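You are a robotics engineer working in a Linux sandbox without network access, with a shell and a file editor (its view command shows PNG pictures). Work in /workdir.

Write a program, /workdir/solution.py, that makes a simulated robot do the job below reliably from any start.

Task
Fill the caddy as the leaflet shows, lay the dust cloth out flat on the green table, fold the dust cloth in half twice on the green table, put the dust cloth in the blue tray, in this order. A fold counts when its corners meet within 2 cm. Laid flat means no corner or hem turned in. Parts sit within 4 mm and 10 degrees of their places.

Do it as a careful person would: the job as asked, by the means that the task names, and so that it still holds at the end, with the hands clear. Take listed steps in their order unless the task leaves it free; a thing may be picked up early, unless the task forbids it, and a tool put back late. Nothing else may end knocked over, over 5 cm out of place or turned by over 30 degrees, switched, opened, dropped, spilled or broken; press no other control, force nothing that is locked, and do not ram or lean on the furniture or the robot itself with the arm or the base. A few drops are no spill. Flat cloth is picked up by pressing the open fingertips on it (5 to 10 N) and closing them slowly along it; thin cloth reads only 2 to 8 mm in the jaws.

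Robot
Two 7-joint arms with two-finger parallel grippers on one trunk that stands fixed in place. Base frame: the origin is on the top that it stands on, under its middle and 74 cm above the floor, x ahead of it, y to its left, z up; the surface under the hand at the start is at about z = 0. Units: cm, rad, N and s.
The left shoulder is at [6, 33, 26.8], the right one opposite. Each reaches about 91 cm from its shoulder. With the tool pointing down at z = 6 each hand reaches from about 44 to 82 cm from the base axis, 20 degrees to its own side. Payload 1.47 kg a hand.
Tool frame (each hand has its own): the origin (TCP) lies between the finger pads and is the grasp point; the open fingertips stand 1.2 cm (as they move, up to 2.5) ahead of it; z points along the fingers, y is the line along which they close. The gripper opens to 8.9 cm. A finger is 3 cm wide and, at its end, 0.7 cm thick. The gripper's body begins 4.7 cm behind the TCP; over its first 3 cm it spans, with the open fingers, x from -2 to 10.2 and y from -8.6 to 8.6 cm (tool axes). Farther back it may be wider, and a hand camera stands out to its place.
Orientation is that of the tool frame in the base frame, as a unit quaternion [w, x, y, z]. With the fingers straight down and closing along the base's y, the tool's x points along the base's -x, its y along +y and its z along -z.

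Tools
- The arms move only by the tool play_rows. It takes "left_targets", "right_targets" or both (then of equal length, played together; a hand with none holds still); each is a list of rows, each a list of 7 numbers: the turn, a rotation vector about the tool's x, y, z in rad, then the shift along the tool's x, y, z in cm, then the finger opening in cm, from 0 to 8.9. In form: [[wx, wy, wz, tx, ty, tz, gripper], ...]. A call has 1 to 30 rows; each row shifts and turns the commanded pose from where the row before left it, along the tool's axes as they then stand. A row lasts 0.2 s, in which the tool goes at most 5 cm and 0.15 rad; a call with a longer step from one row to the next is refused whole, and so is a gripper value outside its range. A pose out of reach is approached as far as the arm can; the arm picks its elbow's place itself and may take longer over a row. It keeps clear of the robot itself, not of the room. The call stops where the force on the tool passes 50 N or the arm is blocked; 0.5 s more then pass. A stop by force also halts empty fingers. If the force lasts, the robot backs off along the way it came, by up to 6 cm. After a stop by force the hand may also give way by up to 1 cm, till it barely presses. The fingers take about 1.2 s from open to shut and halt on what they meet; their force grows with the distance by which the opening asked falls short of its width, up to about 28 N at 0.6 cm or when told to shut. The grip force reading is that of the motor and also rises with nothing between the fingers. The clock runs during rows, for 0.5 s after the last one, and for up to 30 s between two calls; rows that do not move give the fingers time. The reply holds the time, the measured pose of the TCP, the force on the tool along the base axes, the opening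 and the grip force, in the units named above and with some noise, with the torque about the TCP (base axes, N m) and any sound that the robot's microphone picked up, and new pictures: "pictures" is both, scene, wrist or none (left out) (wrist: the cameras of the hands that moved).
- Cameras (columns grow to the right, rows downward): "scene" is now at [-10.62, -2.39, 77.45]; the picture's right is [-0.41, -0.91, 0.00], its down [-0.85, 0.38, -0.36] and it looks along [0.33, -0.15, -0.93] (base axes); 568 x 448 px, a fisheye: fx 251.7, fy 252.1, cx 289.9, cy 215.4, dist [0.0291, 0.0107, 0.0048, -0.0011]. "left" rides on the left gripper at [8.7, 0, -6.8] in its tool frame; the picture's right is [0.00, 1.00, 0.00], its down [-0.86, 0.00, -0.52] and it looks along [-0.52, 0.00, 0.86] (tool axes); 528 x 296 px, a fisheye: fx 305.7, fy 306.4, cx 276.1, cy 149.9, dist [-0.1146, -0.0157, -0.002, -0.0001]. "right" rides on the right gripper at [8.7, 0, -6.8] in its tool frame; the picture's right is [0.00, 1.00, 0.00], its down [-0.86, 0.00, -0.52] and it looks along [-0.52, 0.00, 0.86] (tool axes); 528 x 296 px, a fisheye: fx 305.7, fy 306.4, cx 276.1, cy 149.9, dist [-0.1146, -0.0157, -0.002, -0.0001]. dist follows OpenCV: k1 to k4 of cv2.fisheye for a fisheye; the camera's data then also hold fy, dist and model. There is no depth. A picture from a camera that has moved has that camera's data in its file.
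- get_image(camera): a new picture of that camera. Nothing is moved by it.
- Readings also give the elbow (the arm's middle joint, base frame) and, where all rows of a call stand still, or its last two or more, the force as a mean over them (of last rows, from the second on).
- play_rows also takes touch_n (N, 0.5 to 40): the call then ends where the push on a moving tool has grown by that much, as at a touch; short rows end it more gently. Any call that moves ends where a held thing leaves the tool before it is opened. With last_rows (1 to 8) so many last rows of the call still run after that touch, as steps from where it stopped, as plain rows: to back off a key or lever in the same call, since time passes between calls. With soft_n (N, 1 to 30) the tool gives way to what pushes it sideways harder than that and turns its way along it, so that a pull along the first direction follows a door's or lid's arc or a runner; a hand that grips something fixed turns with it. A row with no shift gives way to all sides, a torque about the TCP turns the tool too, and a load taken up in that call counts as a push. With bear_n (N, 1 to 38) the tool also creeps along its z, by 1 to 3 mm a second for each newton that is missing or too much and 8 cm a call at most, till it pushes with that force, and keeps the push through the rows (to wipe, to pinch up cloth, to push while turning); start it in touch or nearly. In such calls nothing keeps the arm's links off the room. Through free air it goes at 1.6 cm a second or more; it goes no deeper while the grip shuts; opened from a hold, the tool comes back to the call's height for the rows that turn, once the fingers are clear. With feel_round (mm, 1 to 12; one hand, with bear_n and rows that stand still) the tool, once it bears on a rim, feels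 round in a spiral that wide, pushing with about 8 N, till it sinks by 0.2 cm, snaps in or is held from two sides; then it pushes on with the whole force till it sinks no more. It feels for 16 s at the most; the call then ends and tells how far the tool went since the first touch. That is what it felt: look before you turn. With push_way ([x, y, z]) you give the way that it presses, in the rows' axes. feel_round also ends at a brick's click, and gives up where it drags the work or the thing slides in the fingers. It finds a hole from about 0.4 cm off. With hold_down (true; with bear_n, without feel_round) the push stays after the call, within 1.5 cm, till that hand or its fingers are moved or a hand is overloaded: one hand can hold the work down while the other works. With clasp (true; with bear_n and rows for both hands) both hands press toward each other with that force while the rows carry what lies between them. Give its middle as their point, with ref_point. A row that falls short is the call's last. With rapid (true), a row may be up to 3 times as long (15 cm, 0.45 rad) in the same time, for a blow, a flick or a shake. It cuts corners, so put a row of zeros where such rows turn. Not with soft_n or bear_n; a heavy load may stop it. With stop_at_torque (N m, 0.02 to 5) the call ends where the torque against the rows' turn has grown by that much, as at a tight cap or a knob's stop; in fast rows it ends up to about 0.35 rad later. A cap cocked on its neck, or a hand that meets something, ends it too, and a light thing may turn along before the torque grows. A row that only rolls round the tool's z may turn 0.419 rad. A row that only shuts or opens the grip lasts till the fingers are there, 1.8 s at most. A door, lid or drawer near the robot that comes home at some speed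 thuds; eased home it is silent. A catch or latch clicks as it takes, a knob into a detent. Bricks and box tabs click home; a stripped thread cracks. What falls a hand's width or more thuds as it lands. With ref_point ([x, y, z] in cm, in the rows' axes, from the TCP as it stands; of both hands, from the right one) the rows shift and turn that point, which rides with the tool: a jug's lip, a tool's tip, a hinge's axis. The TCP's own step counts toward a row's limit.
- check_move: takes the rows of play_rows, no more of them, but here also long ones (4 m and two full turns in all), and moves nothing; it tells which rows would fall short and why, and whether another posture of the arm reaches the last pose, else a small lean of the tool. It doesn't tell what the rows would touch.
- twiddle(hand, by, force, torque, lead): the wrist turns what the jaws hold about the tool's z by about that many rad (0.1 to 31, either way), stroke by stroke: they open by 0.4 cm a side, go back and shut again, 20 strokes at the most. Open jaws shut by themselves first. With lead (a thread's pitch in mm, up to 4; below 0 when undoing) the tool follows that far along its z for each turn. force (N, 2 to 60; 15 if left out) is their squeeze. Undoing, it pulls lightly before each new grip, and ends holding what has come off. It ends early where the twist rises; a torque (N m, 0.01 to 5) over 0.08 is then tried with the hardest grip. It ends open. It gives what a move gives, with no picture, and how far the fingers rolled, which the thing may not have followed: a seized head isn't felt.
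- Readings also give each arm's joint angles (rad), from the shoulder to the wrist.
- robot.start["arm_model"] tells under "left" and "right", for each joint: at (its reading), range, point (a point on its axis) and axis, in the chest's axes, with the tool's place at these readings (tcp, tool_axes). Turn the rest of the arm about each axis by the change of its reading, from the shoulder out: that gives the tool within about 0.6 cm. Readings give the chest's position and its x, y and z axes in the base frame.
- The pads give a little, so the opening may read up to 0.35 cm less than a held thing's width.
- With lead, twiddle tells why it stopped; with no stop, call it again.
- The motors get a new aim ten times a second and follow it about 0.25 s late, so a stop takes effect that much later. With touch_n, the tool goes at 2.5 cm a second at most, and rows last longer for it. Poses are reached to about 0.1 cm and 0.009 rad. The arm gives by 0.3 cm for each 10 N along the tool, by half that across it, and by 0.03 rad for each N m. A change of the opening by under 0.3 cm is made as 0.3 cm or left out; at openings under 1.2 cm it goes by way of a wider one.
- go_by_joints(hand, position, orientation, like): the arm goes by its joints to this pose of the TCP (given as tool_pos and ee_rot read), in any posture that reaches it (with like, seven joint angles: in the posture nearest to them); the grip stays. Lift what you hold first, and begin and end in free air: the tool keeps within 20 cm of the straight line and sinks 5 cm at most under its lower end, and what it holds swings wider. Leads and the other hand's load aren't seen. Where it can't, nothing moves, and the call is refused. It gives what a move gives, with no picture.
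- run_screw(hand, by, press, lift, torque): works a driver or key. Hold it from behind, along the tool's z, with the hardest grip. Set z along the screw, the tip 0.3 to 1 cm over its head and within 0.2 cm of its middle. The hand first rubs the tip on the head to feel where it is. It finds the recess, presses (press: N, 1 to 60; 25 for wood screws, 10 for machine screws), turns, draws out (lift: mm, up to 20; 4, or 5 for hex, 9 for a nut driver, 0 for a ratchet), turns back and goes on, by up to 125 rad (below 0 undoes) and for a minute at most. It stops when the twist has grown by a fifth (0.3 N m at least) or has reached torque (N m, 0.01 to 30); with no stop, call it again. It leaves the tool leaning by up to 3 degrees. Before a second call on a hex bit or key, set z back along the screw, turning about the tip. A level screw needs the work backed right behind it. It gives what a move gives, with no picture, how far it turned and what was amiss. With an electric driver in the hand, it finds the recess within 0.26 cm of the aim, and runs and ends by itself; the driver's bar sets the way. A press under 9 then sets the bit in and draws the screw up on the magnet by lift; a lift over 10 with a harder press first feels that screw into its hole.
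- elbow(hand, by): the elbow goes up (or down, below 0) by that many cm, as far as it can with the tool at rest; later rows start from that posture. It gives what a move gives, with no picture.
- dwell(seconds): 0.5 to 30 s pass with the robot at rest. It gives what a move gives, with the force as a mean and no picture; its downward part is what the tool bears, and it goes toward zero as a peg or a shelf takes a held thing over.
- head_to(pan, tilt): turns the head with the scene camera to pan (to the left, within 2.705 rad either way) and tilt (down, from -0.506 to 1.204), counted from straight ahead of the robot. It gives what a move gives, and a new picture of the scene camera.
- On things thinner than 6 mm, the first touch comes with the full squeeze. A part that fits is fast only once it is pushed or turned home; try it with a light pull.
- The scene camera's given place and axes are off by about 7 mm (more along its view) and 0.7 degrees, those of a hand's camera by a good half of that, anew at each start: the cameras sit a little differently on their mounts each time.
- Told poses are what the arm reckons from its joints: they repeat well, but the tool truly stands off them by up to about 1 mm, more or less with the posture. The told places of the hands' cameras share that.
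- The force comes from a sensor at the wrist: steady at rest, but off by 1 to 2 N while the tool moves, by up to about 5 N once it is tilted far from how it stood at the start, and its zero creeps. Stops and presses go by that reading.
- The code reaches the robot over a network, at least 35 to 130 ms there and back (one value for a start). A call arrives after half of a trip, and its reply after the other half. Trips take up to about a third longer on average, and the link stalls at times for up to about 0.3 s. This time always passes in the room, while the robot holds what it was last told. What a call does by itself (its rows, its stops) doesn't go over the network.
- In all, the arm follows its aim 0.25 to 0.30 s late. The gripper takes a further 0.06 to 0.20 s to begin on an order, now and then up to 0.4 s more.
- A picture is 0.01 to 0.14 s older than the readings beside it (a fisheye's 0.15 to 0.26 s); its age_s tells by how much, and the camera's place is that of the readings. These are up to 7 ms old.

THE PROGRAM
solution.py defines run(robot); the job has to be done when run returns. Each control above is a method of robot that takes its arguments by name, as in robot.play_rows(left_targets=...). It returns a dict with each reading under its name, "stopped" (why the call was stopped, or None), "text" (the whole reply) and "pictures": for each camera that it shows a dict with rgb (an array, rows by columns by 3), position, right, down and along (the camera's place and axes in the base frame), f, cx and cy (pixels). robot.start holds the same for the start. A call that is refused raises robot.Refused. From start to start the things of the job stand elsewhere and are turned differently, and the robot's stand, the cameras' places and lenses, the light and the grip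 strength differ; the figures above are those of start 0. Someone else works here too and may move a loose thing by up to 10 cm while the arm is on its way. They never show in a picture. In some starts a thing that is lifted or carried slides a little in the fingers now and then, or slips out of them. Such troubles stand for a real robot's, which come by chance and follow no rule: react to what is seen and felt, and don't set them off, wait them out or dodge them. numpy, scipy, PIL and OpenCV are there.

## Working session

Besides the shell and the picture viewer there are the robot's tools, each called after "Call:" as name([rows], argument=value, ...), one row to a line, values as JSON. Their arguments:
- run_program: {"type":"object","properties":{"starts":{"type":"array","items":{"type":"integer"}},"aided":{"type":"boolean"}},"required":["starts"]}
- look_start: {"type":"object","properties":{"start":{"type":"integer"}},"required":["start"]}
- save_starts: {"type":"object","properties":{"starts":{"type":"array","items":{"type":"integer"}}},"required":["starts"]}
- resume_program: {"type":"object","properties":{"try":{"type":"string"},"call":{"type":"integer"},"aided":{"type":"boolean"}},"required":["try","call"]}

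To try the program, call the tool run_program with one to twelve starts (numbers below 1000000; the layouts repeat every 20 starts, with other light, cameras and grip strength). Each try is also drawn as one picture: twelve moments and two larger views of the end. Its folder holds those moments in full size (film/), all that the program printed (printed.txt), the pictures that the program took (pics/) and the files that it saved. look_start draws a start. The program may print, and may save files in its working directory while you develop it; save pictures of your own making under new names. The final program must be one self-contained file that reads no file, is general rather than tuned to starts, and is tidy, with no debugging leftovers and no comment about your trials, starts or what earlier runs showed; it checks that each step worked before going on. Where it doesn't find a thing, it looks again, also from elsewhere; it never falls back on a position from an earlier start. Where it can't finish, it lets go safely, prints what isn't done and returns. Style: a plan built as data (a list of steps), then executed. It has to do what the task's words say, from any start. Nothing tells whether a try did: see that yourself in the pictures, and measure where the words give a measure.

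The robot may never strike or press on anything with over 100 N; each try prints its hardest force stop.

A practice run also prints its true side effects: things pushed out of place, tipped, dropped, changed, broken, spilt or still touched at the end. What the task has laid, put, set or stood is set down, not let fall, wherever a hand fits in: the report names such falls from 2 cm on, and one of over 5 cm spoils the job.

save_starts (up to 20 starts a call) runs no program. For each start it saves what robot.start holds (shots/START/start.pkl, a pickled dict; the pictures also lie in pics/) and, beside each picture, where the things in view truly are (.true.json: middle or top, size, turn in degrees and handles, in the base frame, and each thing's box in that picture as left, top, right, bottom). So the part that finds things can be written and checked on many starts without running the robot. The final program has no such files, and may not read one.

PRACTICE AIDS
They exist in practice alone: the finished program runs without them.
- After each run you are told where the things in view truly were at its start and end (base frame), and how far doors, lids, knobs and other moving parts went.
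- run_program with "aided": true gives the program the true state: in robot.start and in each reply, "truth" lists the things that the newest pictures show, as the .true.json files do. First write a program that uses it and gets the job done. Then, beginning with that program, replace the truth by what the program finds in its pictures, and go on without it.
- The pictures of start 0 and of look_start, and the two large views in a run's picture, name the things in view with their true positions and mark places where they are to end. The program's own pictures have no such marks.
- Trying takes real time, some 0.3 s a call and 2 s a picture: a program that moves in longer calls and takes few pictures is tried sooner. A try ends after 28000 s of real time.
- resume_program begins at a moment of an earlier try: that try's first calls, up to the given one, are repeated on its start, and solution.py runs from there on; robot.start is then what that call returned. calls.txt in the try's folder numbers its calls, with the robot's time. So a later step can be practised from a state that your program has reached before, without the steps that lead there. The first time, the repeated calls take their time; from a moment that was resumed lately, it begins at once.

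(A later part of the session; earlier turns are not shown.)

```bash
cd /workdir; cat src/c_arms.py src/d_caddy.py
```

```text
# ---------------------------------------------------------------- the arms

class Arms:
    """Moves the hands through poses and keeps the newest readings."""

    def __init__(self, robot):
        self.robot = robot
        self.reading = robot.start
        self.opening = {LEFT: WIDE_OPEN, RIGHT: WIDE_OPEN}
        self.mount = {camera: np.zeros(6) for camera in (LEFT, RIGHT, 'scene')}

    def pose(self, hand):
        place = np.array(self.reading[hand + '_tool_pos'], float)
        w, x, y, z = self.reading[hand + '_ee_rot']
        roll = math.degrees(self.reading[hand + '_joint angles'][6]) * (1 if hand == RIGHT else -1)
        return pose_of(place, Rotation.from_quat([x, y, z, w]).as_matrix() @ FINGERS_DOWN,
                       azimuth(hand, place) + 180 - roll)

    def width(self, hand):
        return self.reading[hand + '_grip_width']

    def force(self, hand):
        return np.array(self.reading.get(hand + '_mean force') or self.reading[hand + '_ft_force'], float)

    def look(self, camera):
        return View(self.robot.get_image(camera=camera)['pictures'][camera], self.mount[camera])

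    def play(self, rows, **options):
        """Play rows for one or both hands; False if they were stopped or fell short."""
        for first in range(0, max(map(len, rows.values())), 30):
            self.reading = self.robot.play_rows(
                **{hand + '_targets': some[first:first + 30] for hand, some in rows.items()}, **options)
            if self.reading['stopped'] or 'out of reach' in self.reading['text']:
                return False
        return True

    def rows(self, hand, start, goal, count, opening=None):
        """Rows from one pose to another, and from the present opening to a new one."""
        path = np.linspace(start, goal, count + 1)
        axes = [tool_axes(p) for p in path]
        openings = np.linspace(self.opening[hand], self.opening[hand] if opening is None else opening, count + 1)
        self.opening[hand] = openings[-1]
        return [[*Rotation.from_matrix(axes[i].T @ axes[i + 1]).as_rotvec().tolist(),
                 *(axes[i].T @ (path[i + 1, :3] - path[i, :3])).tolist(), float(openings[i + 1])]
                for i in range(count)]

    def move(self, *stations, step=4.5, rest=0, opening=None, **options):
        """Go through stations at step cm a row; False if the way was not finished.

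        A station is {hand: pose}, or a pair of that and an opening which the fingers come to along the way.
        """
        stations = [station if isinstance(station, tuple) else (station, None) for station in stations]
        self.opening.update(opening or {})
        now = {hand: self.pose(hand) for hand in set(opening or {}).union(*(poses for poses, _ in stations))}
        rows = {hand: [] for hand in now}
        for poses, width in stations:
            count = max(math.ceil(max(norm((goal - now[hand])[:3]) / step,
                                      (abs((goal - now[hand])[3]) + norm((goal - now[hand])[4:])) / 8.4,
                                      0 if width is None else abs(width - self.opening[hand]) / 0.8, 1))
                        for hand, goal in poses.items())
            for hand in now:
                rows[hand] += self.rows(hand, now[hand], poses.get(hand, now[hand]), count, width)
            now.update(poses)
        for hand in now:
            rows[hand] += self.rows(hand, now[hand], now[hand], 1) * rest
        return self.play(rows, **options)

    def mind_elbows(self):
        """Raise an elbow that has swung out to the side, where the upper arm could meet the leaflet."""
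        for hand in SIDE:
            ahead = unit(azimuth(hand, to_base(self.pose(hand), UP * 27)))
            if abs(cross(ahead, np.array(self.reading[hand + '_elbow'][:2]) - SHOULDER[hand])) > 11:
                self.reading = self.robot.elbow(hand=hand, by=20)

    def go(self, *stations, **options):
        """A move that has to get there."""
        self.mind_elbows()
        if not self.move(*stations, **options):
            raise Trouble(self.reading['stopped'] or 'a pose is out of reach')

    def fingers(self, opening, rest=1):
        self.move(opening=opening, rest=rest)

    def raised(self, z, *hands):
        return {hand: at_height(self.pose(hand), max(z, self.pose(hand)[2])) for hand in hands}

    def rise(self, hand, z, **options):
        return self.move(self.raised(z, hand), **options)


def hand_outline(opening):
    """Points on the outside of a gripper with its camera, in the frame of its pose."""
    points = [(x, side * (opening / 2 + thickness * part), z)
              for z, thickness in ((-2.5, 0.7), (-1.0, 1.1), (0.5, 1.7), (2.5, 2.8), (4.7, 4.15), (7.5, 4.15))
              for x in (-1.5, 0, 1.5) for side in (-1, 1) for part in (0, 0.5, 1)]
    points += [(x, y, z) for x in (-10.2, -8, -6, -4) for y in (-2.5, 0, 2.5) for z in (4.7, 9)]
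    points += [(*unit(angle) * (5, 6.5), z) for angle in range(0, 360, 30) for z in (9, 16, 23)]
    return np.array(points)


def gap_to_post(points, xy, radius, top):
    return np.maximum(norm(points[..., :2] - xy[:2]) - radius, points[..., 2] - top)


def gap_to_box(points, where, half, top):
    return np.maximum((np.abs(to_local(where, points)[..., :2]) - half).max(-1), points[..., 2] - top)


def gap_to_leaflet(points, leaflet):
    u, v, z = np.moveaxis(to_local(leaflet, points), -1, 0)
    return np.max([np.abs(u) - LEAFLET_HALF, 0.9 * (z * LEAFLET_SLOPE - v), v - LEAFLET_DEPTH, z - LEAFLET_HEIGHT], 0)


def wrist_in_reach(hand, p):
    """Whether the wrist is neither too near its shoulder nor too far from it, and within its roll.

    A hand that is pitched far has to point to its own side, or its elbow swings out there.
    """
    wrist = to_base(p, UP * 27)
    reach, turn = norm(wrist[:2] - SHOULDER[hand]), p[3] - 180 - azimuth(hand, wrist)
    if norm(p[4:]) > 40:
        return 26 < reach < 66 and 15 < SIDE[hand] * turn < 125
    return 19.5 < reach < 71 and abs(turn) < 168

# ---------------------------------------------------------------- filling the caddy

class Part:
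    """What is known of a part.  Its pose is that of the middle of its foot."""

    def __init__(self, seat, seat_z, rim_z, table_z, height, radius, width, grip_z, shape, channel, find, bands=None):
        self.seat, self.seat_z, self.rim_z, self.table_z = seat, seat_z, rim_z, table_z
        self.height, self.radius, self.width, self.grip_z = height, radius, width, grip_z
        self.shape, self.channel, self.find, self.bands = shape, channel, find, bands


def pot(name):
    return Part(WELLS[name], 0.6, CADDY_TOP, 0.0, POT_HEIGHT, LID_RADIUS, 4.5, 5.8, pot_shape, whiteness,
                lambda views, grid, foot: find_pot(views, grid, name, foot),
                [(0.2, 4.5, PAINTS[name]), (4.8, POT_HEIGHT, (0.8, 0.6, 0.73))])


def lies(where):
    return norm(where[4:]) > 45


def standing_pitch(held, hand):
    """The pitch of the hand at which the part it holds is upright, or None if that is too much."""
    x, _, z = frame(held)[:, 2] @ frame(hand)
    return math.degrees(math.atan2(-x, z)) if z > 0.3 else None


PARTS = {name: pot(name) for name in WELLS}
PARTS['tape roll'] = Part(PEG, 2.55, PEG_TOP, 0.0, TAPE_HEIGHT, TAPE_RADIUS, 5.0, 2.9, tape_shape, blueness, find_tape)
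PARTS['brush'] = Part(BRUSH_HOLE, 0.6, CADDY_TOP, BRUSH_FOOT, BRUSH_LENGTH, BRUSH_RADIUS, 1.8, 8.5,
                      lambda camera: brush_shape(camera, 0), deep_redness, find_brush, BRUSH_BANDS)
LOOKOUTS = [pose((28, -78), 42, 150, unit(-30) * 25), pose((30, -55), 42, 180, (25, 0)),
            pose((30, -36), 40, 180, (20, 0)), pose((38, -66), 36, 180, (10, 0)), pose((28, -84), 36, 120, (0, -10))]
CLEAR_Z = 18.0


class Caddy:
    """The right hand's work at the caddy."""

    def __init__(self, arms):
        self.arms = arms
        self.leaflet = self.where = self.table_view = None
        self.parts = {}
        self.seated = set()

    def grid(self, near=None, cell=0.3):
        """Where to search: round a place or the whole side of the table, but not on the leaflet's drawings."""
        grid = Grid(2, 60, -104, -8, cell) if near is None else Grid.around(near, 16 + 20 * cell, cell)
        if self.leaflet is not None:
            grid.possible = gap_to_leaflet(grid.points(0), self.leaflet) > 1.5
        return grid

    def seat(self, name):
        part = PARTS[name]
        return pose(to_base(self.where, (*part.seat, 0)), part.seat_z)

    def note_caddy(self, view):
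        """Bring the caddy's pose up to date from a view; False if it isn't seen."""
        for rough in (lambda: self.where, lambda: find_caddy([view], self.grid(self.where, 0.5))):
            guess = rough()
            if guess is not None:
                where, (share,), _ = fit_shape([view], caddy_shape, lightness, guess, (5, 5, 0, 20, 0, 0))
                if share > 0.25:
                    self.where = where
                    self.parts.update({name: self.seat(name) for name in self.seated})
                    return True
        return False

    def note_parts(self, views, names):
        """Bring the poses of parts that stand on the table up to date; gives the names of those seen."""
        names = [name for name in names if name not in self.parts or not lies(self.parts[name])]
        feet = {name: self.parts[name][2] if name in self.parts else PARTS[name].table_z for name in names}
        found = {name: PARTS[name].find(views, self.grid(self.parts.get(name)), feet[name]) for name in names}
        found = {name: where for name, where in found.items() if where is not None}
        self.parts.update(found)
        return set(found)

    def note_stray(self, views, name):
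        """Look for a part that has landed on the caddy or lies on its side; False if it isn't seen."""
        part = PARTS[name]
        where = part.find(views, Grid.around(self.where, 10, 0.3), CADDY_TOP)
        if where is None and part.bands:
            where = find_fallen(views, self.grid(self.parts.get(name), 0.4), part.bands, part.height, part.radius)
        self.parts.pop(name, None)
        self.parts.update({} if where is None else {name: where})
        return where is not None

    def survey(self, names):
        """Look over the table from one place after another till the caddy and these parts are found."""
        views = []
        for name in names:
            self.parts.pop(name, None)
        self.arms.rise(RIGHT, 40)
        for lookout in LOOKOUTS:
            self.arms.go({RIGHT: lookout}, rest=1)
            views.append(self.arms.look(RIGHT))
            if len(views) < 2:
                continue
            self.table_view = views[1]
            if self.leaflet is None:
                self.leaflet = find_leaflet(views)
            if self.where is None or not any(self.note_caddy(view) for view in views):
                where = find_caddy(views, self.grid(cell=0.5))
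                self.where = self.where if where is None else where
            self.note_parts(views, [name for name in names if name not in self.parts])
            if self.where is not None and self.leaflet is not None and set(names) <= set(self.parts):
                return views
        if self.where is None:
            raise Trouble('the caddy was not found')
        for name in set(names) - set(self.parts):
            self.note_stray(views, name)
        return views

    def calibrate(self):
        """See the caddy from three sides, which shows how the camera really sits on the hand."""
        for _ in range(3):
            views = self.survey(list(PARTS))[:2]
            close = []
            for turn in (-75, 0, 75):
                station = pose(self.where[:2] + (3, 0), CLEAR_Z + 5, 180 + turn)
                self.arms.go({RIGHT: station}, rest=1)
                close.append(self.arms.look(RIGHT))
            where, shares, mount = fit_shape(close + views, caddy_shape, lightness, self.where, (5, 5, 0, 20, 0, 0),
                                             (1.3, 0.8, 0.5, 0.3, 0.3), np.zeros(6))
            if min(shares[:3]) > 0.5:
                self.where, self.arms.mount[RIGHT] = where, mount
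                return
        raise Trouble('the caddy could not be measured')

    def room(self, points, but=None):
        """The least gap between some points and the things on the table."""
        gaps = [gap_to_post(points, SHOULDER[RIGHT], 8.0, 60), gap_to_box(points, self.where, CADDY_HALF, CADDY_TOP - 1.2),
                gap_to_post(points, to_base(self.where, (*PEG, 0)), PEG_RADIUS, PEG_TOP) + (9 if but == 'tape roll' else 0)]
        if self.leaflet is not None:
            gaps.append(gap_to_leaflet(points, self.leaflet) - 0.5)
        for name, where in self.parts.items():
            if name != but:
                gaps.append(gap_to_post(points, where, PARTS[name].radius, where[2] + PARTS[name].height))
        if but != 'brush' and 'brush' in self.parts and 'brush' not in self.seated:
            gaps.append(gap_to_post(points, self.parts['brush'], 2.9, 2.5))
        return min(gap.min() for gap in gaps)

    def room_at(self, name, p, opening):
        """The least gap round the hand as it comes down to a pose."""
        outline = hand_outline(opening)
        return self.room(to_base(p, outline) + np.multiply.outer((0, 2, 4), UP)[:, None], name)

    def roomiest(self, name, stations, opening):
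        """Of some hand poses, the one with enough room, little pitch and a short turn of the wrist."""
        yaw = self.arms.pose(RIGHT)[3]

        def merit(p):
            turns = abs(p[3] - yaw) + abs(p[3] - 180 - azimuth(RIGHT, p))
            return min(self.room_at(name, p, opening), 2.0) - norm(p[4:]) / 15 - turns / 400

        stations = [p for p in stations if wrist_in_reach(RIGHT, p)]
        if not stations:
            raise Trouble(f'the {name} is out of reach')
        return max(stations, key=merit)

    def grasp_pose(self, name):
        """A part that lies is best taken with the hand leaning toward its top, since it can then be stood up."""
        part, where = PARTS[name], self.parts[name]
        opening = part.width + 1.6
        if not lies(where):
            plumb = [easy_pose(RIGHT, where, where[2] + part.grip_z, pitch, turn)
                     for turn in range(-160, 161, 10) for pitch in (0, -12, 12, -22)]
            return self.roomiest(name, [carried(p, pose(where, where[2]), where) for p in plumb], opening)
        spot = to_base(where, UP * min(part.grip_z, part.height - 1.3))
        yaw, opposite = (nearest(where[3] + turn, azimuth(RIGHT, spot) + 180) for turn in (180, 0))
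        leaning = fingertips(spot, 0.8, yaw, unit(yaw) * 24)
        if wrist_in_reach(RIGHT, leaning) and self.room_at(name, leaning, opening) > 0.5:
            return leaning
        return self.roomiest(name, [upright(RIGHT, spot, 0.3, either) for either in (yaw, opposite)], opening)

    def pick(self, name):
        """Take a part up; gives its pose at the moment of gripping."""
        part, arms = PARTS[name], self.arms
        loose, opening = [other for other in PARTS if other not in self.seated], part.width + 1.6
        for _ in range(6):
            if name not in self.parts:
                self.survey(loose)
            if name not in self.parts:
                raise Trouble(f'the {name} was not found')
            aim = self.grasp_pose(name)
            hover = at_height(aim, max(self.parts[name][2] + part.height + 4.5, 11))
            if name == 'brush':
                hover = shifted(hover, unit(aim[3]) * -3)
            arms.go({RIGHT: at_height(arms.pose(RIGHT), CLEAR_Z)}, {RIGHT: at_height(hover, CLEAR_Z)}, {RIGHT: hover},
                    opening={RIGHT: opening}, rest=1)
            view = arms.look(RIGHT)
            self.note_caddy(view)
            if name not in self.note_parts([view], loose) and not self.note_stray([view], name):
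                continue
            grasp = self.grasp_pose(name)
            if norm((grasp - aim)[:3]) > 1.2 or abs(grasp[3] - aim[3]) > 21:
                continue
            arms.go({RIGHT: at_height(grasp, hover[2] - 1)})
            if arms.move({RIGHT: grasp}, step=0.5, touch_n=6) or lies(self.parts[name]):
                arms.fingers({RIGHT: 0})
                if abs(arms.width(RIGHT) - part.width) < 0.6:
                    return self.parts.pop(name)
                arms.fingers({RIGHT: opening})
            arms.rise(RIGHT, hover[2])
            del self.parts[name]
        raise Trouble(f'the {name} could not be gripped')

    def put_down(self, name, held):
        """Set the held part down on a bare place: on its foot if the hand can be pitched so far, else as it lies."""
        part, arms = PARTS[name], self.arms
        here = arms.pose(RIGHT)
        pitch = standing_pitch(held, here)
        pitch = here[4:] @ -unit(here[3]) if pitch is None else min(pitch, 10 * part.grip_z - 3)
        rims = np.vstack([circle_edge(UP * z, part.radius, 1)[0] for z in (0, part.height)])
        z = -to_base(carried(held, here, easy_pose(RIGHT, here, 0, pitch)), rims)[:, 2].min()
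        goal = self.roomiest(name, [easy_pose(RIGHT, spot, z, pitch, turn) for spot in bare_spots(self.table_view)
                                    for turn in (-110, -90, -70, -50, 70, 110)], part.width + 1.6)
        over = at_height(goal, CLEAR_Z + 2)
        arms.go(arms.raised(CLEAR_Z + 2, RIGHT), {RIGHT: pose(over, over[2], over[3])}, {RIGHT: over},
                {RIGHT: shifted(goal, z=1.5)}, step=3, rest=1)
        arms.move({RIGHT: shifted(goal, z=-2.5)}, step=0.3, touch_n=3)
        arms.fingers({RIGHT: part.width + 1.6}, rest=4)
        arms.go({RIGHT: over}, {RIGHT: pose(over, over[2], over[3])}, step=3)
        left = carried(held, here, goal)
        self.parts[name] = left if lies(left) else pose(left)

    def see_in_hand(self, name, view, expected):
        """The held part's pose as the hand's camera shows it, or None.  It slides and swings between the flat pads."""
        part, hand, nowhere = PARTS[name], self.arms.pose(RIGHT), np.zeros(6)
        pivot = UP * min(part.grip_z, part.height)

        def shape(camera):
            return [(points - pivot, *rest) for points, *rest in part.shape(camera + pivot)]

        in_hand = carried(np.concatenate([to_base(expected, pivot), expected[3:]]), hand, nowhere) * (1, 0, 1, 1, 1, 0)
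        guesses = [shifted(carried(in_hand, nowhere, hand), z=-sunk) for sunk in (0, 0.8, 1.6)]
        fits = [fit_shape([view], shape, part.channel, guess, (0.04, 0.04, 1, 0, 1, 1), (0.7, 0.4, 0.3)) for guess in guesses]
        where, (share,), _ = max(fits, key=lambda fit: round(fit[1][0], 1))
        return np.concatenate([to_base(where, -pivot), where[3:]]) if share > 0.5 else None

    def carry_height(self, name, start, goal, held):
        """The lowest height at which the hand and the part it holds pass over everything between two poses."""
        part = PARTS[name]
        foot = to_base(held, circle_edge((0, 0, 0), part.radius, 1, 12)[0])
        outline = np.vstack([hand_outline(part.width), to_local(start, foot)])
        path = np.linspace(start, goal, 30)
        z = goal[2] - part.seat_z + max(part.rim_z, 3.7) + 1.0
        while z < CLEAR_Z + 7 and self.room(np.array([to_base(at_height(p, z), outline) for p in path])) < 1.2:
            z += 1.0
        return z

    def bring_over_seat(self, name, held):
        """Carry the held part to above its seat; gives its pose there."""
        part, arms, just_seen = PARTS[name], self.arms, False
        for _ in range(4):
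            here, seat = arms.pose(RIGHT), self.seat(name)
            goal = self.roomiest(name, [carried(here, held, pose(seat, part.seat_z, held[3] + turn))
                                        for turn in range(-360, 361, 10)], part.width + 1.0)
            z = self.carry_height(name, here, goal, held)
            arms.go({RIGHT: at_height(here, z)}, step=2)
            arms.go({RIGHT: at_height(goal, z)}, step=3, rest=1)
            held = carried(held, here, arms.pose(RIGHT))
            view = arms.look(RIGHT)
            seen = self.see_in_hand(name, view, held)
            if seen is None and abs(arms.width(RIGHT) - part.width) > 0.6:
                raise Trouble(f'the {name} is not in the fingers')
            held = held if seen is None else seen
            if not self.note_caddy(view) and not just_seen:
                here = arms.pose(RIGHT)
                arms.go({RIGHT: at_height(here, 24)}, {RIGHT: pose(here, 30, here[3])}, rest=1)
                held = carried(held, here, arms.pose(RIGHT))
                just_seen = self.note_caddy(arms.look(RIGHT))
            elif norm((self.seat(name) - seat)[:2]) < 1.0:
                return held
        raise Trouble('the caddy is not where it was')

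    def let_in(self, name, held):
        """Let the held part down into its seat, feeling for it if need be; False if it stays on the rim."""
        part, arms = PARTS[name], self.arms
        goal = carried(arms.pose(RIGHT), held, pose(self.seat(name), part.seat_z, held[3]))
        rim = shifted(goal, z=part.rim_z - part.seat_z + 0.6)
        arms.go({RIGHT: at_height(rim, arms.pose(RIGHT)[2])}, {RIGHT: rim}, step=1.5, rest=1)
        arms.go({RIGHT: rim})
        arms.move({RIGHT: goal}, step=0.2, touch_n=4)
        if arms.pose(RIGHT)[2] > goal[2] + 0.5:
            down = (tool_axes(arms.pose(RIGHT)).T @ -UP).tolist()
            arms.move(opening={RIGHT: 0}, rest=2, bear_n=7, feel_round=4, push_way=down)
        return arms.pose(RIGHT)[2] < goal[2] + 0.5

    def place(self, name, held):
        part, arms = PARTS[name], self.arms
        for _ in range(4):
            held = self.bring_over_seat(name, held)
            over = arms.pose(RIGHT)
            if self.let_in(name, held):
                arms.fingers({RIGHT: part.width + 1.0})
                arms.rise(RIGHT, part.seat_z + part.height + 4, step=2)
                return
            held = carried(held, over, arms.pose(RIGHT))
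        raise Trouble(f'the {name} does not go into its place')

    def is_seated(self, name):
        part, arms = PARTS[name], self.arms
        for z, back in ((CLEAR_Z, 3), (CLEAR_Z + 2, 6)):
            here = arms.pose(RIGHT)
            lean = here[4:] * min(1, 22 / (norm(here[4:]) + 0.1))
            arms.go(arms.raised(CLEAR_Z, RIGHT), {RIGHT: pose(self.seat(name)[:2] - unit(here[3]) * back, z, here[3], lean)}, rest=1)
            view = arms.look(RIGHT)
            self.note_caddy(view)
            where = part.find([view], Grid.around(self.seat(name), 6, 0.2), part.seat_z)
            if where is not None and norm((to_base(where, UP * part.height / 2) - self.seat(name)[:3])[:2]) < 0.4:
                return True
        return False

    def stow(self, name):
        """Put a part in its place.  If it slips on the way, start over; a pot that has toppled is first stood up."""
        arms = self.arms
        for _ in range(6):
            held, grip = self.pick(name), arms.pose(RIGHT)
            try:
                if lies(held) and (name != 'brush' or standing_pitch(held, grip) is None):
                    self.put_down(name, held)
                    continue
                self.place(name, held)
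            except Trouble:
                arms.fingers({RIGHT: arms.opening[RIGHT]}, rest=6)
                if arms.width(RIGHT) > 1 and arms.opening[RIGHT] == 0:
                    self.put_down(name, carried(held, grip, arms.pose(RIGHT)))
                    continue
            if self.is_seated(name):
                self.seated.add(name)
                self.parts[name] = self.seat(name)
                return
        raise Trouble(f'the {name} does not sit in its place')
```

```bash
cd /workdir; cat src/e_tray.py src/f_cloth.py
```

```text
# ---------------------------------------------------------------- the tray

TRAY_HALF, TRAY_TOP, TRAY_FLOOR, TRAY_WALL = np.array([12.0, 15.5]), 3.5, 0.4, 0.5
ASIDE = {LEFT: pose((30, 42), 30, 195), RIGHT: pose((30, -48), 32, 155)}


def tray_shape(camera):
    return box_edges(camera, TRAY_HALF, TRAY_TOP)


def tray_pattern(u, v):
    outside = np.maximum(np.abs(u) - TRAY_HALF[0], np.abs(v) - TRAY_HALF[1])
    return np.where((outside < 2.5) & (outside > -2.5), (outside < 0) * 1.0, np.nan)


def tints(rgb):
    """How red and how yellow each colour is, whatever its brightness."""
    logs = np.log(rgb + 6)
    return logs[..., 0] - logs[..., 1], logs[..., 1] - logs[..., 2]


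def table_tint(view):
    """The tints of the table, which is the greenest large surface that isn't blue or yellow."""
    rgb = view.colours(Grid(8, 48, -45, 40, 0.5).points(0))
    red, yellow = tints(rgb)
    plain = (rgb[..., 1] > 50) & (yellow > 0) & (yellow < 0.4)
    if plain.sum() < 50:
        raise Trouble('the table is not in view')
    green = plain & (red < np.percentile(red[plain], 12) + 0.06)
    return np.median(red[green]), np.median(yellow[green])


def table_edge(view, start, way, tray):
    """How far the table reaches along a way from the points of a line on it."""
    steps = np.arange(0, 26, 0.1)
    points = start[:, None] + steps[:, None] * way
    slopes = gaussian_filter1d(np.log(view.colours(points) + 6), 2, axis=1, order=1)
    slopes[gap_to_box(points, tray, TRAY_HALF + 3, TRAY_TOP) < 0] = np.nan
    slopes = np.ma.median(np.ma.masked_invalid(slopes), 0).filled(0)
    change = norm(slopes - slopes.mean(1, keepdims=True)) + 0.1 * np.abs(slopes.mean(1))
    first = np.argmax(change > 0.5 * change.max())
    return start[0] @ way + steps[first + np.argmax(change[first:first + 8])]


class Tray:
    """The left hand slides the tray out of the way to make room for the cloth, and back."""

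    def __init__(self, arms):
        self.arms = arms
        self.where = self.home = None
        self.far_edge = self.left_edge = None

    def search(self, views):
        likeness, where = best_place(views, Grid(10, 56, -25, 50, 0.5), TRAY_TOP - 1, blueness, tray_pattern, 23, range(0, 180, 3))
        return where if likeness > 0.35 else None

    def locate(self):
        """Find the tray from above, trying one place after another."""
        spots = [(27, 12), (30, 28), (30, -4)]
        for xy in spots if self.where is None else [self.where[:2] - (5, 0)] + spots:
            self.arms.rise(LEFT, 20)
            self.arms.go({LEFT: pose((max(xy[0], 27), xy[1]), 38, 180, (22, 0))}, rest=1)
            view = self.arms.look(LEFT)
            rough = self.search([view])
            if rough is not None:
                where, (share,), _ = fit_shape([view], tray_shape, blueness, rough, (5, 5, 0, 20, 0, 0), (1.5, 0.8, 0.5))
                if share > 0.4:
                    self.where = where
                    return view
        raise Trouble('the tray was not found')

    def calibrate(self):
        """See the tray from three sides, which shows how the camera sits on the hand, and find the table's edges."""
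        for _ in range(3):
            views = [self.locate()]
            for turn in (-70, 0, 70):
                yaw = 175 + turn
                self.arms.go({LEFT: pose(np.maximum(self.where[:2], (29, -99)) - unit(yaw) * 2, 34, yaw, unit(yaw) * -12)}, rest=1)
                views.append(self.arms.look(LEFT))
            where, shares, mount = fit_shape(views, tray_shape, blueness, self.where, (5, 5, 0, 20, 0, 0),
                                             (1.3, 0.8, 0.5, 0.3), np.zeros(6))
            if min(shares) > 0.4:
                self.where = self.home = where
                self.arms.mount[LEFT] = mount
                return
        raise Trouble('the tray could not be measured')

    def find_edges(self):
        self.arms.go({LEFT: pose((44, 22), 36, 180, (24, 0))}, rest=1)
        view = self.arms.look(LEFT)
        self.far_edge = table_edge(view, np.linspace((40, -10, 0), (40, 36, 0), 46), np.array([1, 0, 0]), self.where)
        self.left_edge = table_edge(view, np.linspace((20, 34, 0), (self.far_edge - 1, 34, 0), 40), np.array([0, 1, 0]), self.where)

    def slide(self, goal):
        """Slide the tray by its right wall, by way of the middle of the table, clear of the arm's foot."""
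        arms = self.arms
        for _ in range(5):
            self.locate()
            yaw = nearest(self.where[3], goal[3], 180)
            if norm((self.where - goal)[:2]) < 1.5 and abs(yaw - goal[3]) < 4:
                return
            start = pose(self.where, 0, yaw)
            lane = self.lane()
            path = [goal] if abs((start - goal)[1]) < 4 else [pose((lane, start[1]), 0, 90), pose((lane, goal[1]), 0, 90), goal]
            wall = pose(to_base(start, (TRAY_WALL / 2 - TRAY_HALF[0], 0, 0)), TRAY_TOP + 0.4, yaw + 90)
            arms.go({LEFT: at_height(wall, 10)}, opening={LEFT: 3.0})
            if arms.move({LEFT: wall}, step=0.5, touch_n=6):
                arms.fingers({LEFT: 0})
                if arms.width(LEFT) > 0.1:
                    arms.move(*[{LEFT: carried(wall, start, p)} for p in path], step=0.5, touch_n=14)
                arms.fingers({LEFT: 3.0})
            arms.rise(LEFT, 12)
            self.where = goal
        raise Trouble('the tray could not be moved')

    def measure(self):
        self.arms.reading = self.arms.robot.head_to(pan=0, tilt=1.05)
        self.calibrate()
        self.find_edges()

    def lane(self):
        return min(33.0, self.far_edge - 16.0)

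    def slide_aside(self):
        self.slide(pose((self.lane(), min(self.left_edge - 8, 42)), 0, 90))

    def slide_to_packet(self):
        self.slide(pose((self.lane(), 26.5), 0, 90))

    def slide_home(self):
        if self.home is not None:
            self.slide(pose(self.home, 0, nearest(self.home[3], 90, 180)))


# ---------------------------------------------------------------- seeing the cloth

LONG, SHORT = 44.5, 31.0
HALO = 0.7  # by so much the cloth looks larger than it is


def cloth_cells(view, points, table):
    """At which of a table of points cloth is seen: warmer than the table, but neither wood nor a white arm."""
    rgb = cv2.GaussianBlur(view.colours(points), (0, 0), 0.8)
    (red, yellow), (table_red, table_yellow) = tints(rgb), table
    with np.errstate(invalid='ignore'):
        return (red - table_red > 0.12) & (np.abs(yellow - table_yellow - 0.02) < 0.13) & (rgb[..., 1] > 45)


def outline_of(cells, grid):
    """The outline of the largest patch of cells, counter-clockwise in steps of 2 mm, or None."""
    cells = cv2.morphologyEx(cells.astype(np.uint8), cv2.MORPH_CLOSE, np.ones((3, 3)))
    contours = cv2.findContours(cells, cv2.RETR_EXTERNAL, cv2.CHAIN_APPROX_NONE)[0]
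    largest = max(contours, key=cv2.contourArea, default=None)
    if largest is None or cv2.contourArea(largest) * grid.cell ** 2 < 12:
        return None
    points = largest[:, 0, ::-1] * grid.cell + grid.origin
    if cv2.contourArea(points.astype(np.float32), oriented=True) < 0:
        points = points[::-1]
    points = gaussian_filter1d(points, 1.0, axis=0, mode='wrap')
    along = np.concatenate([[0], np.cumsum(norm(np.diff(points, axis=0)))])
    return np.stack([np.interp(np.arange(0, along[-1], 0.2), along, points[:, i]) for i in (0, 1)], 1)


def tips_of(outline):
    """The points that stick out of an outline: (how much like a corner, place, outward heading), best first."""
    def wedge(reach):
        back, ahead = np.roll(outline, reach, 0) - outline, np.roll(outline, -reach, 0) - outline
        return np.degrees(np.arctan2(cross(ahead, back), (ahead * back).sum(1))) % 360, back, ahead

    angles = np.array([wedge(reach)[0] for reach in (6, 12, 20)])
    _, back, ahead = wedge(15)
    sharpness = angles.mean(0)
    tips = []
    for i in np.flatnonzero(sharpness < 140):
        if sharpness[i] <= np.take(sharpness, range(i - 10, i + 11), mode='wrap').min():
            likeness = 1 - np.abs(angles[:, i] - (98, 90, 88)).mean() / 45
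            tips.append((likeness, outline[i], heading(-back[i] / norm(back[i]) - ahead[i] / norm(ahead[i]))))
    return sorted(tips, key=lambda tip: -tip[0])


def darkest_line(light, inside, half_length=20, width=1.3):
    """The contrast of the most marked thin dark line that lies wholly inside a part of an image."""
    xy, contrast = Grid.around((0, 0), half_length, 1).xy, 0
    for way in range(0, 180, 4):
        across = (xy @ unit(way + 90) / width) ** 2
        band = np.exp(-across / 2) * (np.abs(xy @ unit(way)) < half_length)
        band = (band / band.sum()).astype(np.float32)
        lines = cv2.filter2D(light, -1, band * (across - (across * band).sum()).astype(np.float32))
        contrast = max(contrast, (lines * (cv2.filter2D(inside.astype(np.float32), -1, band) > 0.98)).max())
    return contrast


def area(outline):
    return cv2.contourArea(outline.astype(np.float32))


def farthest(outline, way):
    return outline[np.argmax(outline @ unit(way))]


class Sheet:
    """The rectangle that an outline comes nearest to.

    Its way is the heading of the sides that run outward; its flaw is how far the outline strays from it,
    not counting specks on the table that touch the cloth.
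    """

    def __init__(self, outline):
        self.outline = outline
        self.way = nearest(cv2.minAreaRect(outline.astype(np.float32))[2], 0, 90)
        for _ in range(2):
            local = np.stack([outline @ unit(self.way), outline @ unit(self.way + 90)], 1)
            low, high = local.min(0), local.max(0)
            side = np.argmin(np.hstack([local - low, high - local]), 1)
            slopes = [np.polyfit(local[side == i, 1 - i % 2], local[side == i, i % 2], 1)[0] * (1 if i % 2 else -1)
                      for i in range(4) if np.sum(side == i) > 10]
            self.way += math.degrees(np.median(slopes))
        local = np.stack([outline @ unit(self.way), outline @ unit(self.way + 90)], 1)
        near, right, far, left = (np.median(local[side == i, i % 2]) if np.any(side == i) else 0 for i in range(4))
        self.middle = unit(self.way) * (near + far) / 2 + unit(self.way + 90) * (right + left) / 2
        self.depth, self.width = far - near - HALO, left - right - HALO
        outside = np.max(np.hstack([(near, right) - local, local - (far, left)]), 1)
        self.flaw = np.abs(grey_opening(outside, 15, mode='wrap')).max()

    def point(self, out, across):
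        return self.middle + unit(self.way) * out + unit(self.way + 90) * across

    def measures(self, depth, width, slack, flaw):
        return abs(self.depth - depth) < slack and abs(self.width - width) < slack and self.flaw < flaw


# ---------------------------------------------------------------- handling the cloth

PINCH_OPENING, PINCH_FORCE = 5.6, 8.5
ALONG, ASLANT, ACROSS = (3.6, 0), (4.9, 45), (3.9, 90)  # pinches: how far behind a tip, and at what angle to it


class Cloth:
    """Looking at the cloth, pinching it and dragging it."""

    def __init__(self, arms, caddy, tray):
        self.arms, self.caddy, self.tray = arms, caddy, tray
        self.outward = {LEFT: 0.0, RIGHT: 0.0}
        self.view, self.table_tints, self.handled = None, {}, False

    @property
    def edge(self):
        return self.tray.far_edge

    @property
    def centre(self):
        """The y of the middle of the free part of the table, between the tray and the caddy."""
        caddy_side = self.caddy.where[1] + np.abs(frame(self.caddy.where)[1, :2]) @ CADDY_HALF
        return float(np.clip((self.tray.where[1] - TRAY_HALF[0] + caddy_side + 5) / 2, -7.5, 2))

    def cells(self, camera, grid, z=0.3, margin=0.6):
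        """The cells of the table on which a camera now sees cloth."""
        x, y = np.moveaxis(grid.xy, -1, 0)
        on_table = (x > 6) & (x < self.edge - margin) & (y < self.tray.left_edge - 2)
        self.view = self.arms.look(camera)
        if camera not in self.table_tints:
            self.table_tints[camera] = table_tint(self.view)
        return cloth_cells(self.view, grid.points(z), self.table_tints[camera]) & on_table

    def overview(self):
        """The outline as the head shows it, without the sliver of floor that it may place on the table's edge."""
        grid = Grid(6, 60, -60, 48, 0.25)
        cells = self.cells('scene', grid, margin=1.5).astype(np.uint8)
        brink = grid.xy[..., 0] > self.edge - 3.5
        cells[brink] = cv2.morphologyEx(cells, cv2.MORPH_OPEN, np.ones((9, 1)), borderValue=0)[brink]
        outline = outline_of(cells, grid)
        if outline is None:
            raise Trouble('the cloth is not in view')
        return outline

    def from_above(self, hand, xy, z, height=0.3):
        """The outline as a hand's camera shows it from above a place."""
        self.arms.go(self.arms.raised(14, hand), {hand: pose((max(xy[0] + 0.3 * (32 - z), 28), xy[1]), z, 180, (21, 0))},
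                     opening={hand: WIDE_OPEN}, rest=1)
        grid = Grid.around(xy, min(0.8 * z, 32), 0.12)
        outline = outline_of(self.cells(hand, grid, height), grid)
        if outline is None:
            raise Trouble('the cloth is not where it was')
        return outline

    def aside(self, *hands):
        raised = {hand: pose(p, p[2], p[3], p[4:] / 2) for hand, p in self.arms.raised(20, *hands).items()}
        self.arms.go(raised, {hand: ASIDE[hand] for hand in hands})

    def room(self, p):
        """The least gap between a pinching hand and the things on the table."""
        points = to_base(p, hand_outline(PINCH_OPENING))
        return min(self.caddy.room(points), gap_to_box(points, self.tray.where, TRAY_HALF, TRAY_TOP).min())

    def pinch_pose(self, hand, tip, outward, later=None, pinch=ALONG):
        """The pose for pinching a tip; with later, one from which the tip can be turned to that heading."""
        xy, closing = tip - unit(outward) * pinch[0], outward - SIDE[hand] * pinch[1]
        middle = azimuth(hand, xy) + 180

        def strain(p):
            turned = 0 if later is None else abs(p[3] + nearest(later - outward, 0) - 180)
            return max(abs(p[3] - middle), turned) + 200 * (self.room(p) < 1)

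        return min((pose(xy, 3.2, nearest(closing + turn, middle)) for turn in (-90, 90)), key=strain)

    def can_pinch(self, hand, tip, outward):
        p = self.pinch_pose(hand, tip, outward)
        return 21 < norm(p[:2] - SHOULDER[hand]) < 69 and norm(p[:2]) > 17 and self.room(p) > 1

    def holds(self, hand):
        return self.arms.opening[hand] == 0 and self.arms.width(hand) > 0.08

    def push(self, force, hands):
        """The push to ask for so that these hands, which now touch nothing, bear with at least a force."""
        return float(force + np.clip(max(self.arms.force(hand)[2] for hand in hands), -2, 2.5))

    def squeeze(self, poses):
        """Press open fingers on the cloth and close them slowly; whether all of them then hold it."""
        arms = self.arms
        arms.go({hand: at_height(p, 9) for hand, p in poses.items()}, {hand: at_height(p, 6.5) for hand, p in poses.items()},
                rest=2)
        push = self.push(PINCH_FORCE, poses)
        arms.move(poses, step=0.5, touch_n=6)
        openings = [PINCH_OPENING] * 2 + list(np.linspace(PINCH_OPENING, 0, 7))
        arms.opening.update({hand: 0 for hand in poses})
        arms.play({hand: [[0] * 6 + [float(opening)] for opening in openings] for hand in poses}, bear_n=push)
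        return min(map(arms.width, poses)) > 0.195

    def look_at_tip(self, hand, tip, outward, later=None):
        """The place and the heading of a tip as seen from close by, or None if it is gone."""
        arms = self.arms
        if not self.can_pinch(hand, tip, outward):
            return None
        hover = at_height(self.pinch_pose(hand, tip, outward, later), 13)
        arms.go(arms.raised(13, hand), {hand: at_height(hover, np.clip(arms.pose(hand)[2], 13, 20))}, {hand: hover},
                opening={hand: PINCH_OPENING}, rest=1)
        grid = Grid.around(tip, 14, 0.12)
        outline = outline_of(self.cells(hand, grid), grid)
        if outline is None or norm(outline - tip).min() > 3:
            return None
        tips = [t for t in tips_of(outline) if norm(t[1] - tip) < 4.5 and abs(nearest(t[2] - outward, 0)) < 60]
        if tips:
            return max(tips, key=lambda t: t[0] - norm(t[1] - tip) / 4)[1:]
        return farthest(outline[norm(outline - tip) < 3.5], outward), outward

    def is_covered(self, hand, tip):
        """Whether the hem of another layer shows on the cloth behind the tip that a hand has just looked at."""
        grid = Grid.around(tip, 20, 0.1)
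        light = np.log(np.nan_to_num(self.view.colours(grid.points(0.4))[..., 1]) + 6)
        cells = cloth_cells(self.view, grid.points(0.4), self.table_tints[hand])
        cells = cv2.morphologyEx((cells & (light > np.median(light[cells]) - 1.1)).astype(np.uint8), cv2.MORPH_CLOSE, np.ones((5, 5)))
        inside = (cv2.distanceTransform(cells, cv2.DIST_L2, 3) > 10) & (norm(grid.xy - tip) < 20)
        return darkest_line(light, inside & (grid.xy[..., 0] < self.edge - 9)) > 0.018

    def pinch_tip(self, hand, tip, outward, later=None, pinches=(ALONG, ACROSS, ASLANT)):
        """Pinch a tip of the cloth, which pleats more readily one way than another; False if it is gone or won't be caught."""
        for pinch in pinches:
            seen = self.look_at_tip(hand, tip, outward, later)
            if seen is None:
                break
            tip, outward = seen
            low = self.pinch_pose(hand, tip, outward, later, pinch)
            self.outward[hand] = outward - low[3]
            if self.room(low) > 1 and self.squeeze({hand: low}):
                return True
            self.let_go(hand)
        return False

    def let_go(self, *hands):
        self.arms.fingers({hand: PINCH_OPENING for hand in hands})
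        self.arms.move(self.arms.raised(14, *hands))

    def drag(self, starts, goals, yaws):
        """Press the closed fingers of both hands on the cloth and slide it over the table."""
        arms = self.arms

        def at(places, z):
            return {hand: upright(hand, places[hand], z, yaws[hand]) for hand in SIDE}

        arms.go(arms.raised(12, LEFT, RIGHT), at(starts, 10), at(starts, 2.4), opening={LEFT: 0, RIGHT: 0}, rest=2)
        push = self.push(4, SIDE)
        arms.move(at(starts, 0.1), step=0.5, touch_n=4)
        arms.move(opening={LEFT: 0, RIGHT: 0}, rest=4, bear_n=push)
        pressed = {hand: to_base(arms.pose(hand), UP * -2.6)[2] for hand in SIDE}
        arms.move({hand: upright(hand, goals[hand], pressed[hand], yaws[hand]) for hand in SIDE}, step=0.6, bear_n=push)
        arms.go(arms.raised(5, LEFT, RIGHT), arms.raised(14, LEFT, RIGHT), step=2.5)

    def take_up(self):
        """Pinch the cloth; gives the hand that holds it.

        A heap is taken by a tip.  Once handled, the cloth may be folded, and only falls open if taken by its middle.
        """
        for attempt in range(3 * self.handled, 8):
            middle = self.overview().mean(0)
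            hand = RIGHT if middle[1] < 5 else LEFT
            self.aside(OTHER[hand])
            outline = self.from_above(hand, middle, 30)
            tips = [tip[1:] for tip in tips_of(outline) if self.can_pinch(hand, *tip[1:])]
            if tips and attempt < 3:
                caught = self.pinch_tip(hand, *tips[attempt % len(tips)])
            else:
                self.arms.fingers({hand: PINCH_OPENING})
                caught = self.squeeze({hand: upright(hand, outline.mean(0), 0.6, 180 + 40 * (attempt % 3 - 1))})
            if caught:
                self.handled = True
                return hand
            self.let_go(hand)
            self.aside(hand)
        raise Trouble('the cloth could not be pinched')

    def set_down(self):
        """Put down what the hands still hold of the cloth, on the free part of the table, and take them aside."""
        arms = self.arms
        arms.fingers(dict(arms.opening), rest=3)
        holder = next((hand for hand in (RIGHT, LEFT) if self.holds(hand)), None)
        for hand in SIDE:
            if hand != holder:
                self.let_go(hand)
                self.aside(hand)
        if holder is not None:
            over = easy_pose(holder, (34, -12), 48)
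            arms.move(arms.raised(30, holder), {holder: over}, {holder: at_height(over, 7)}, step=3)
            self.let_go(holder)
            self.aside(holder)

    def make_room(self):
        """Get the cloth off the tray, if it has fallen there, and slide the tray aside."""
        self.set_down()
        for _ in range(3):
            self.tray.locate()
            self.aside(LEFT)
            outline = np.insert(self.overview(), 2, 0, axis=1)
            if gap_to_box(outline, self.tray.where, TRAY_HALF, TRAY_TOP).min() > -0.5:
                self.tray.slide_aside()
                self.aside(LEFT)
                return
            self.take_up()
            self.set_down()
        raise Trouble('the cloth could not be got off the tray')
```

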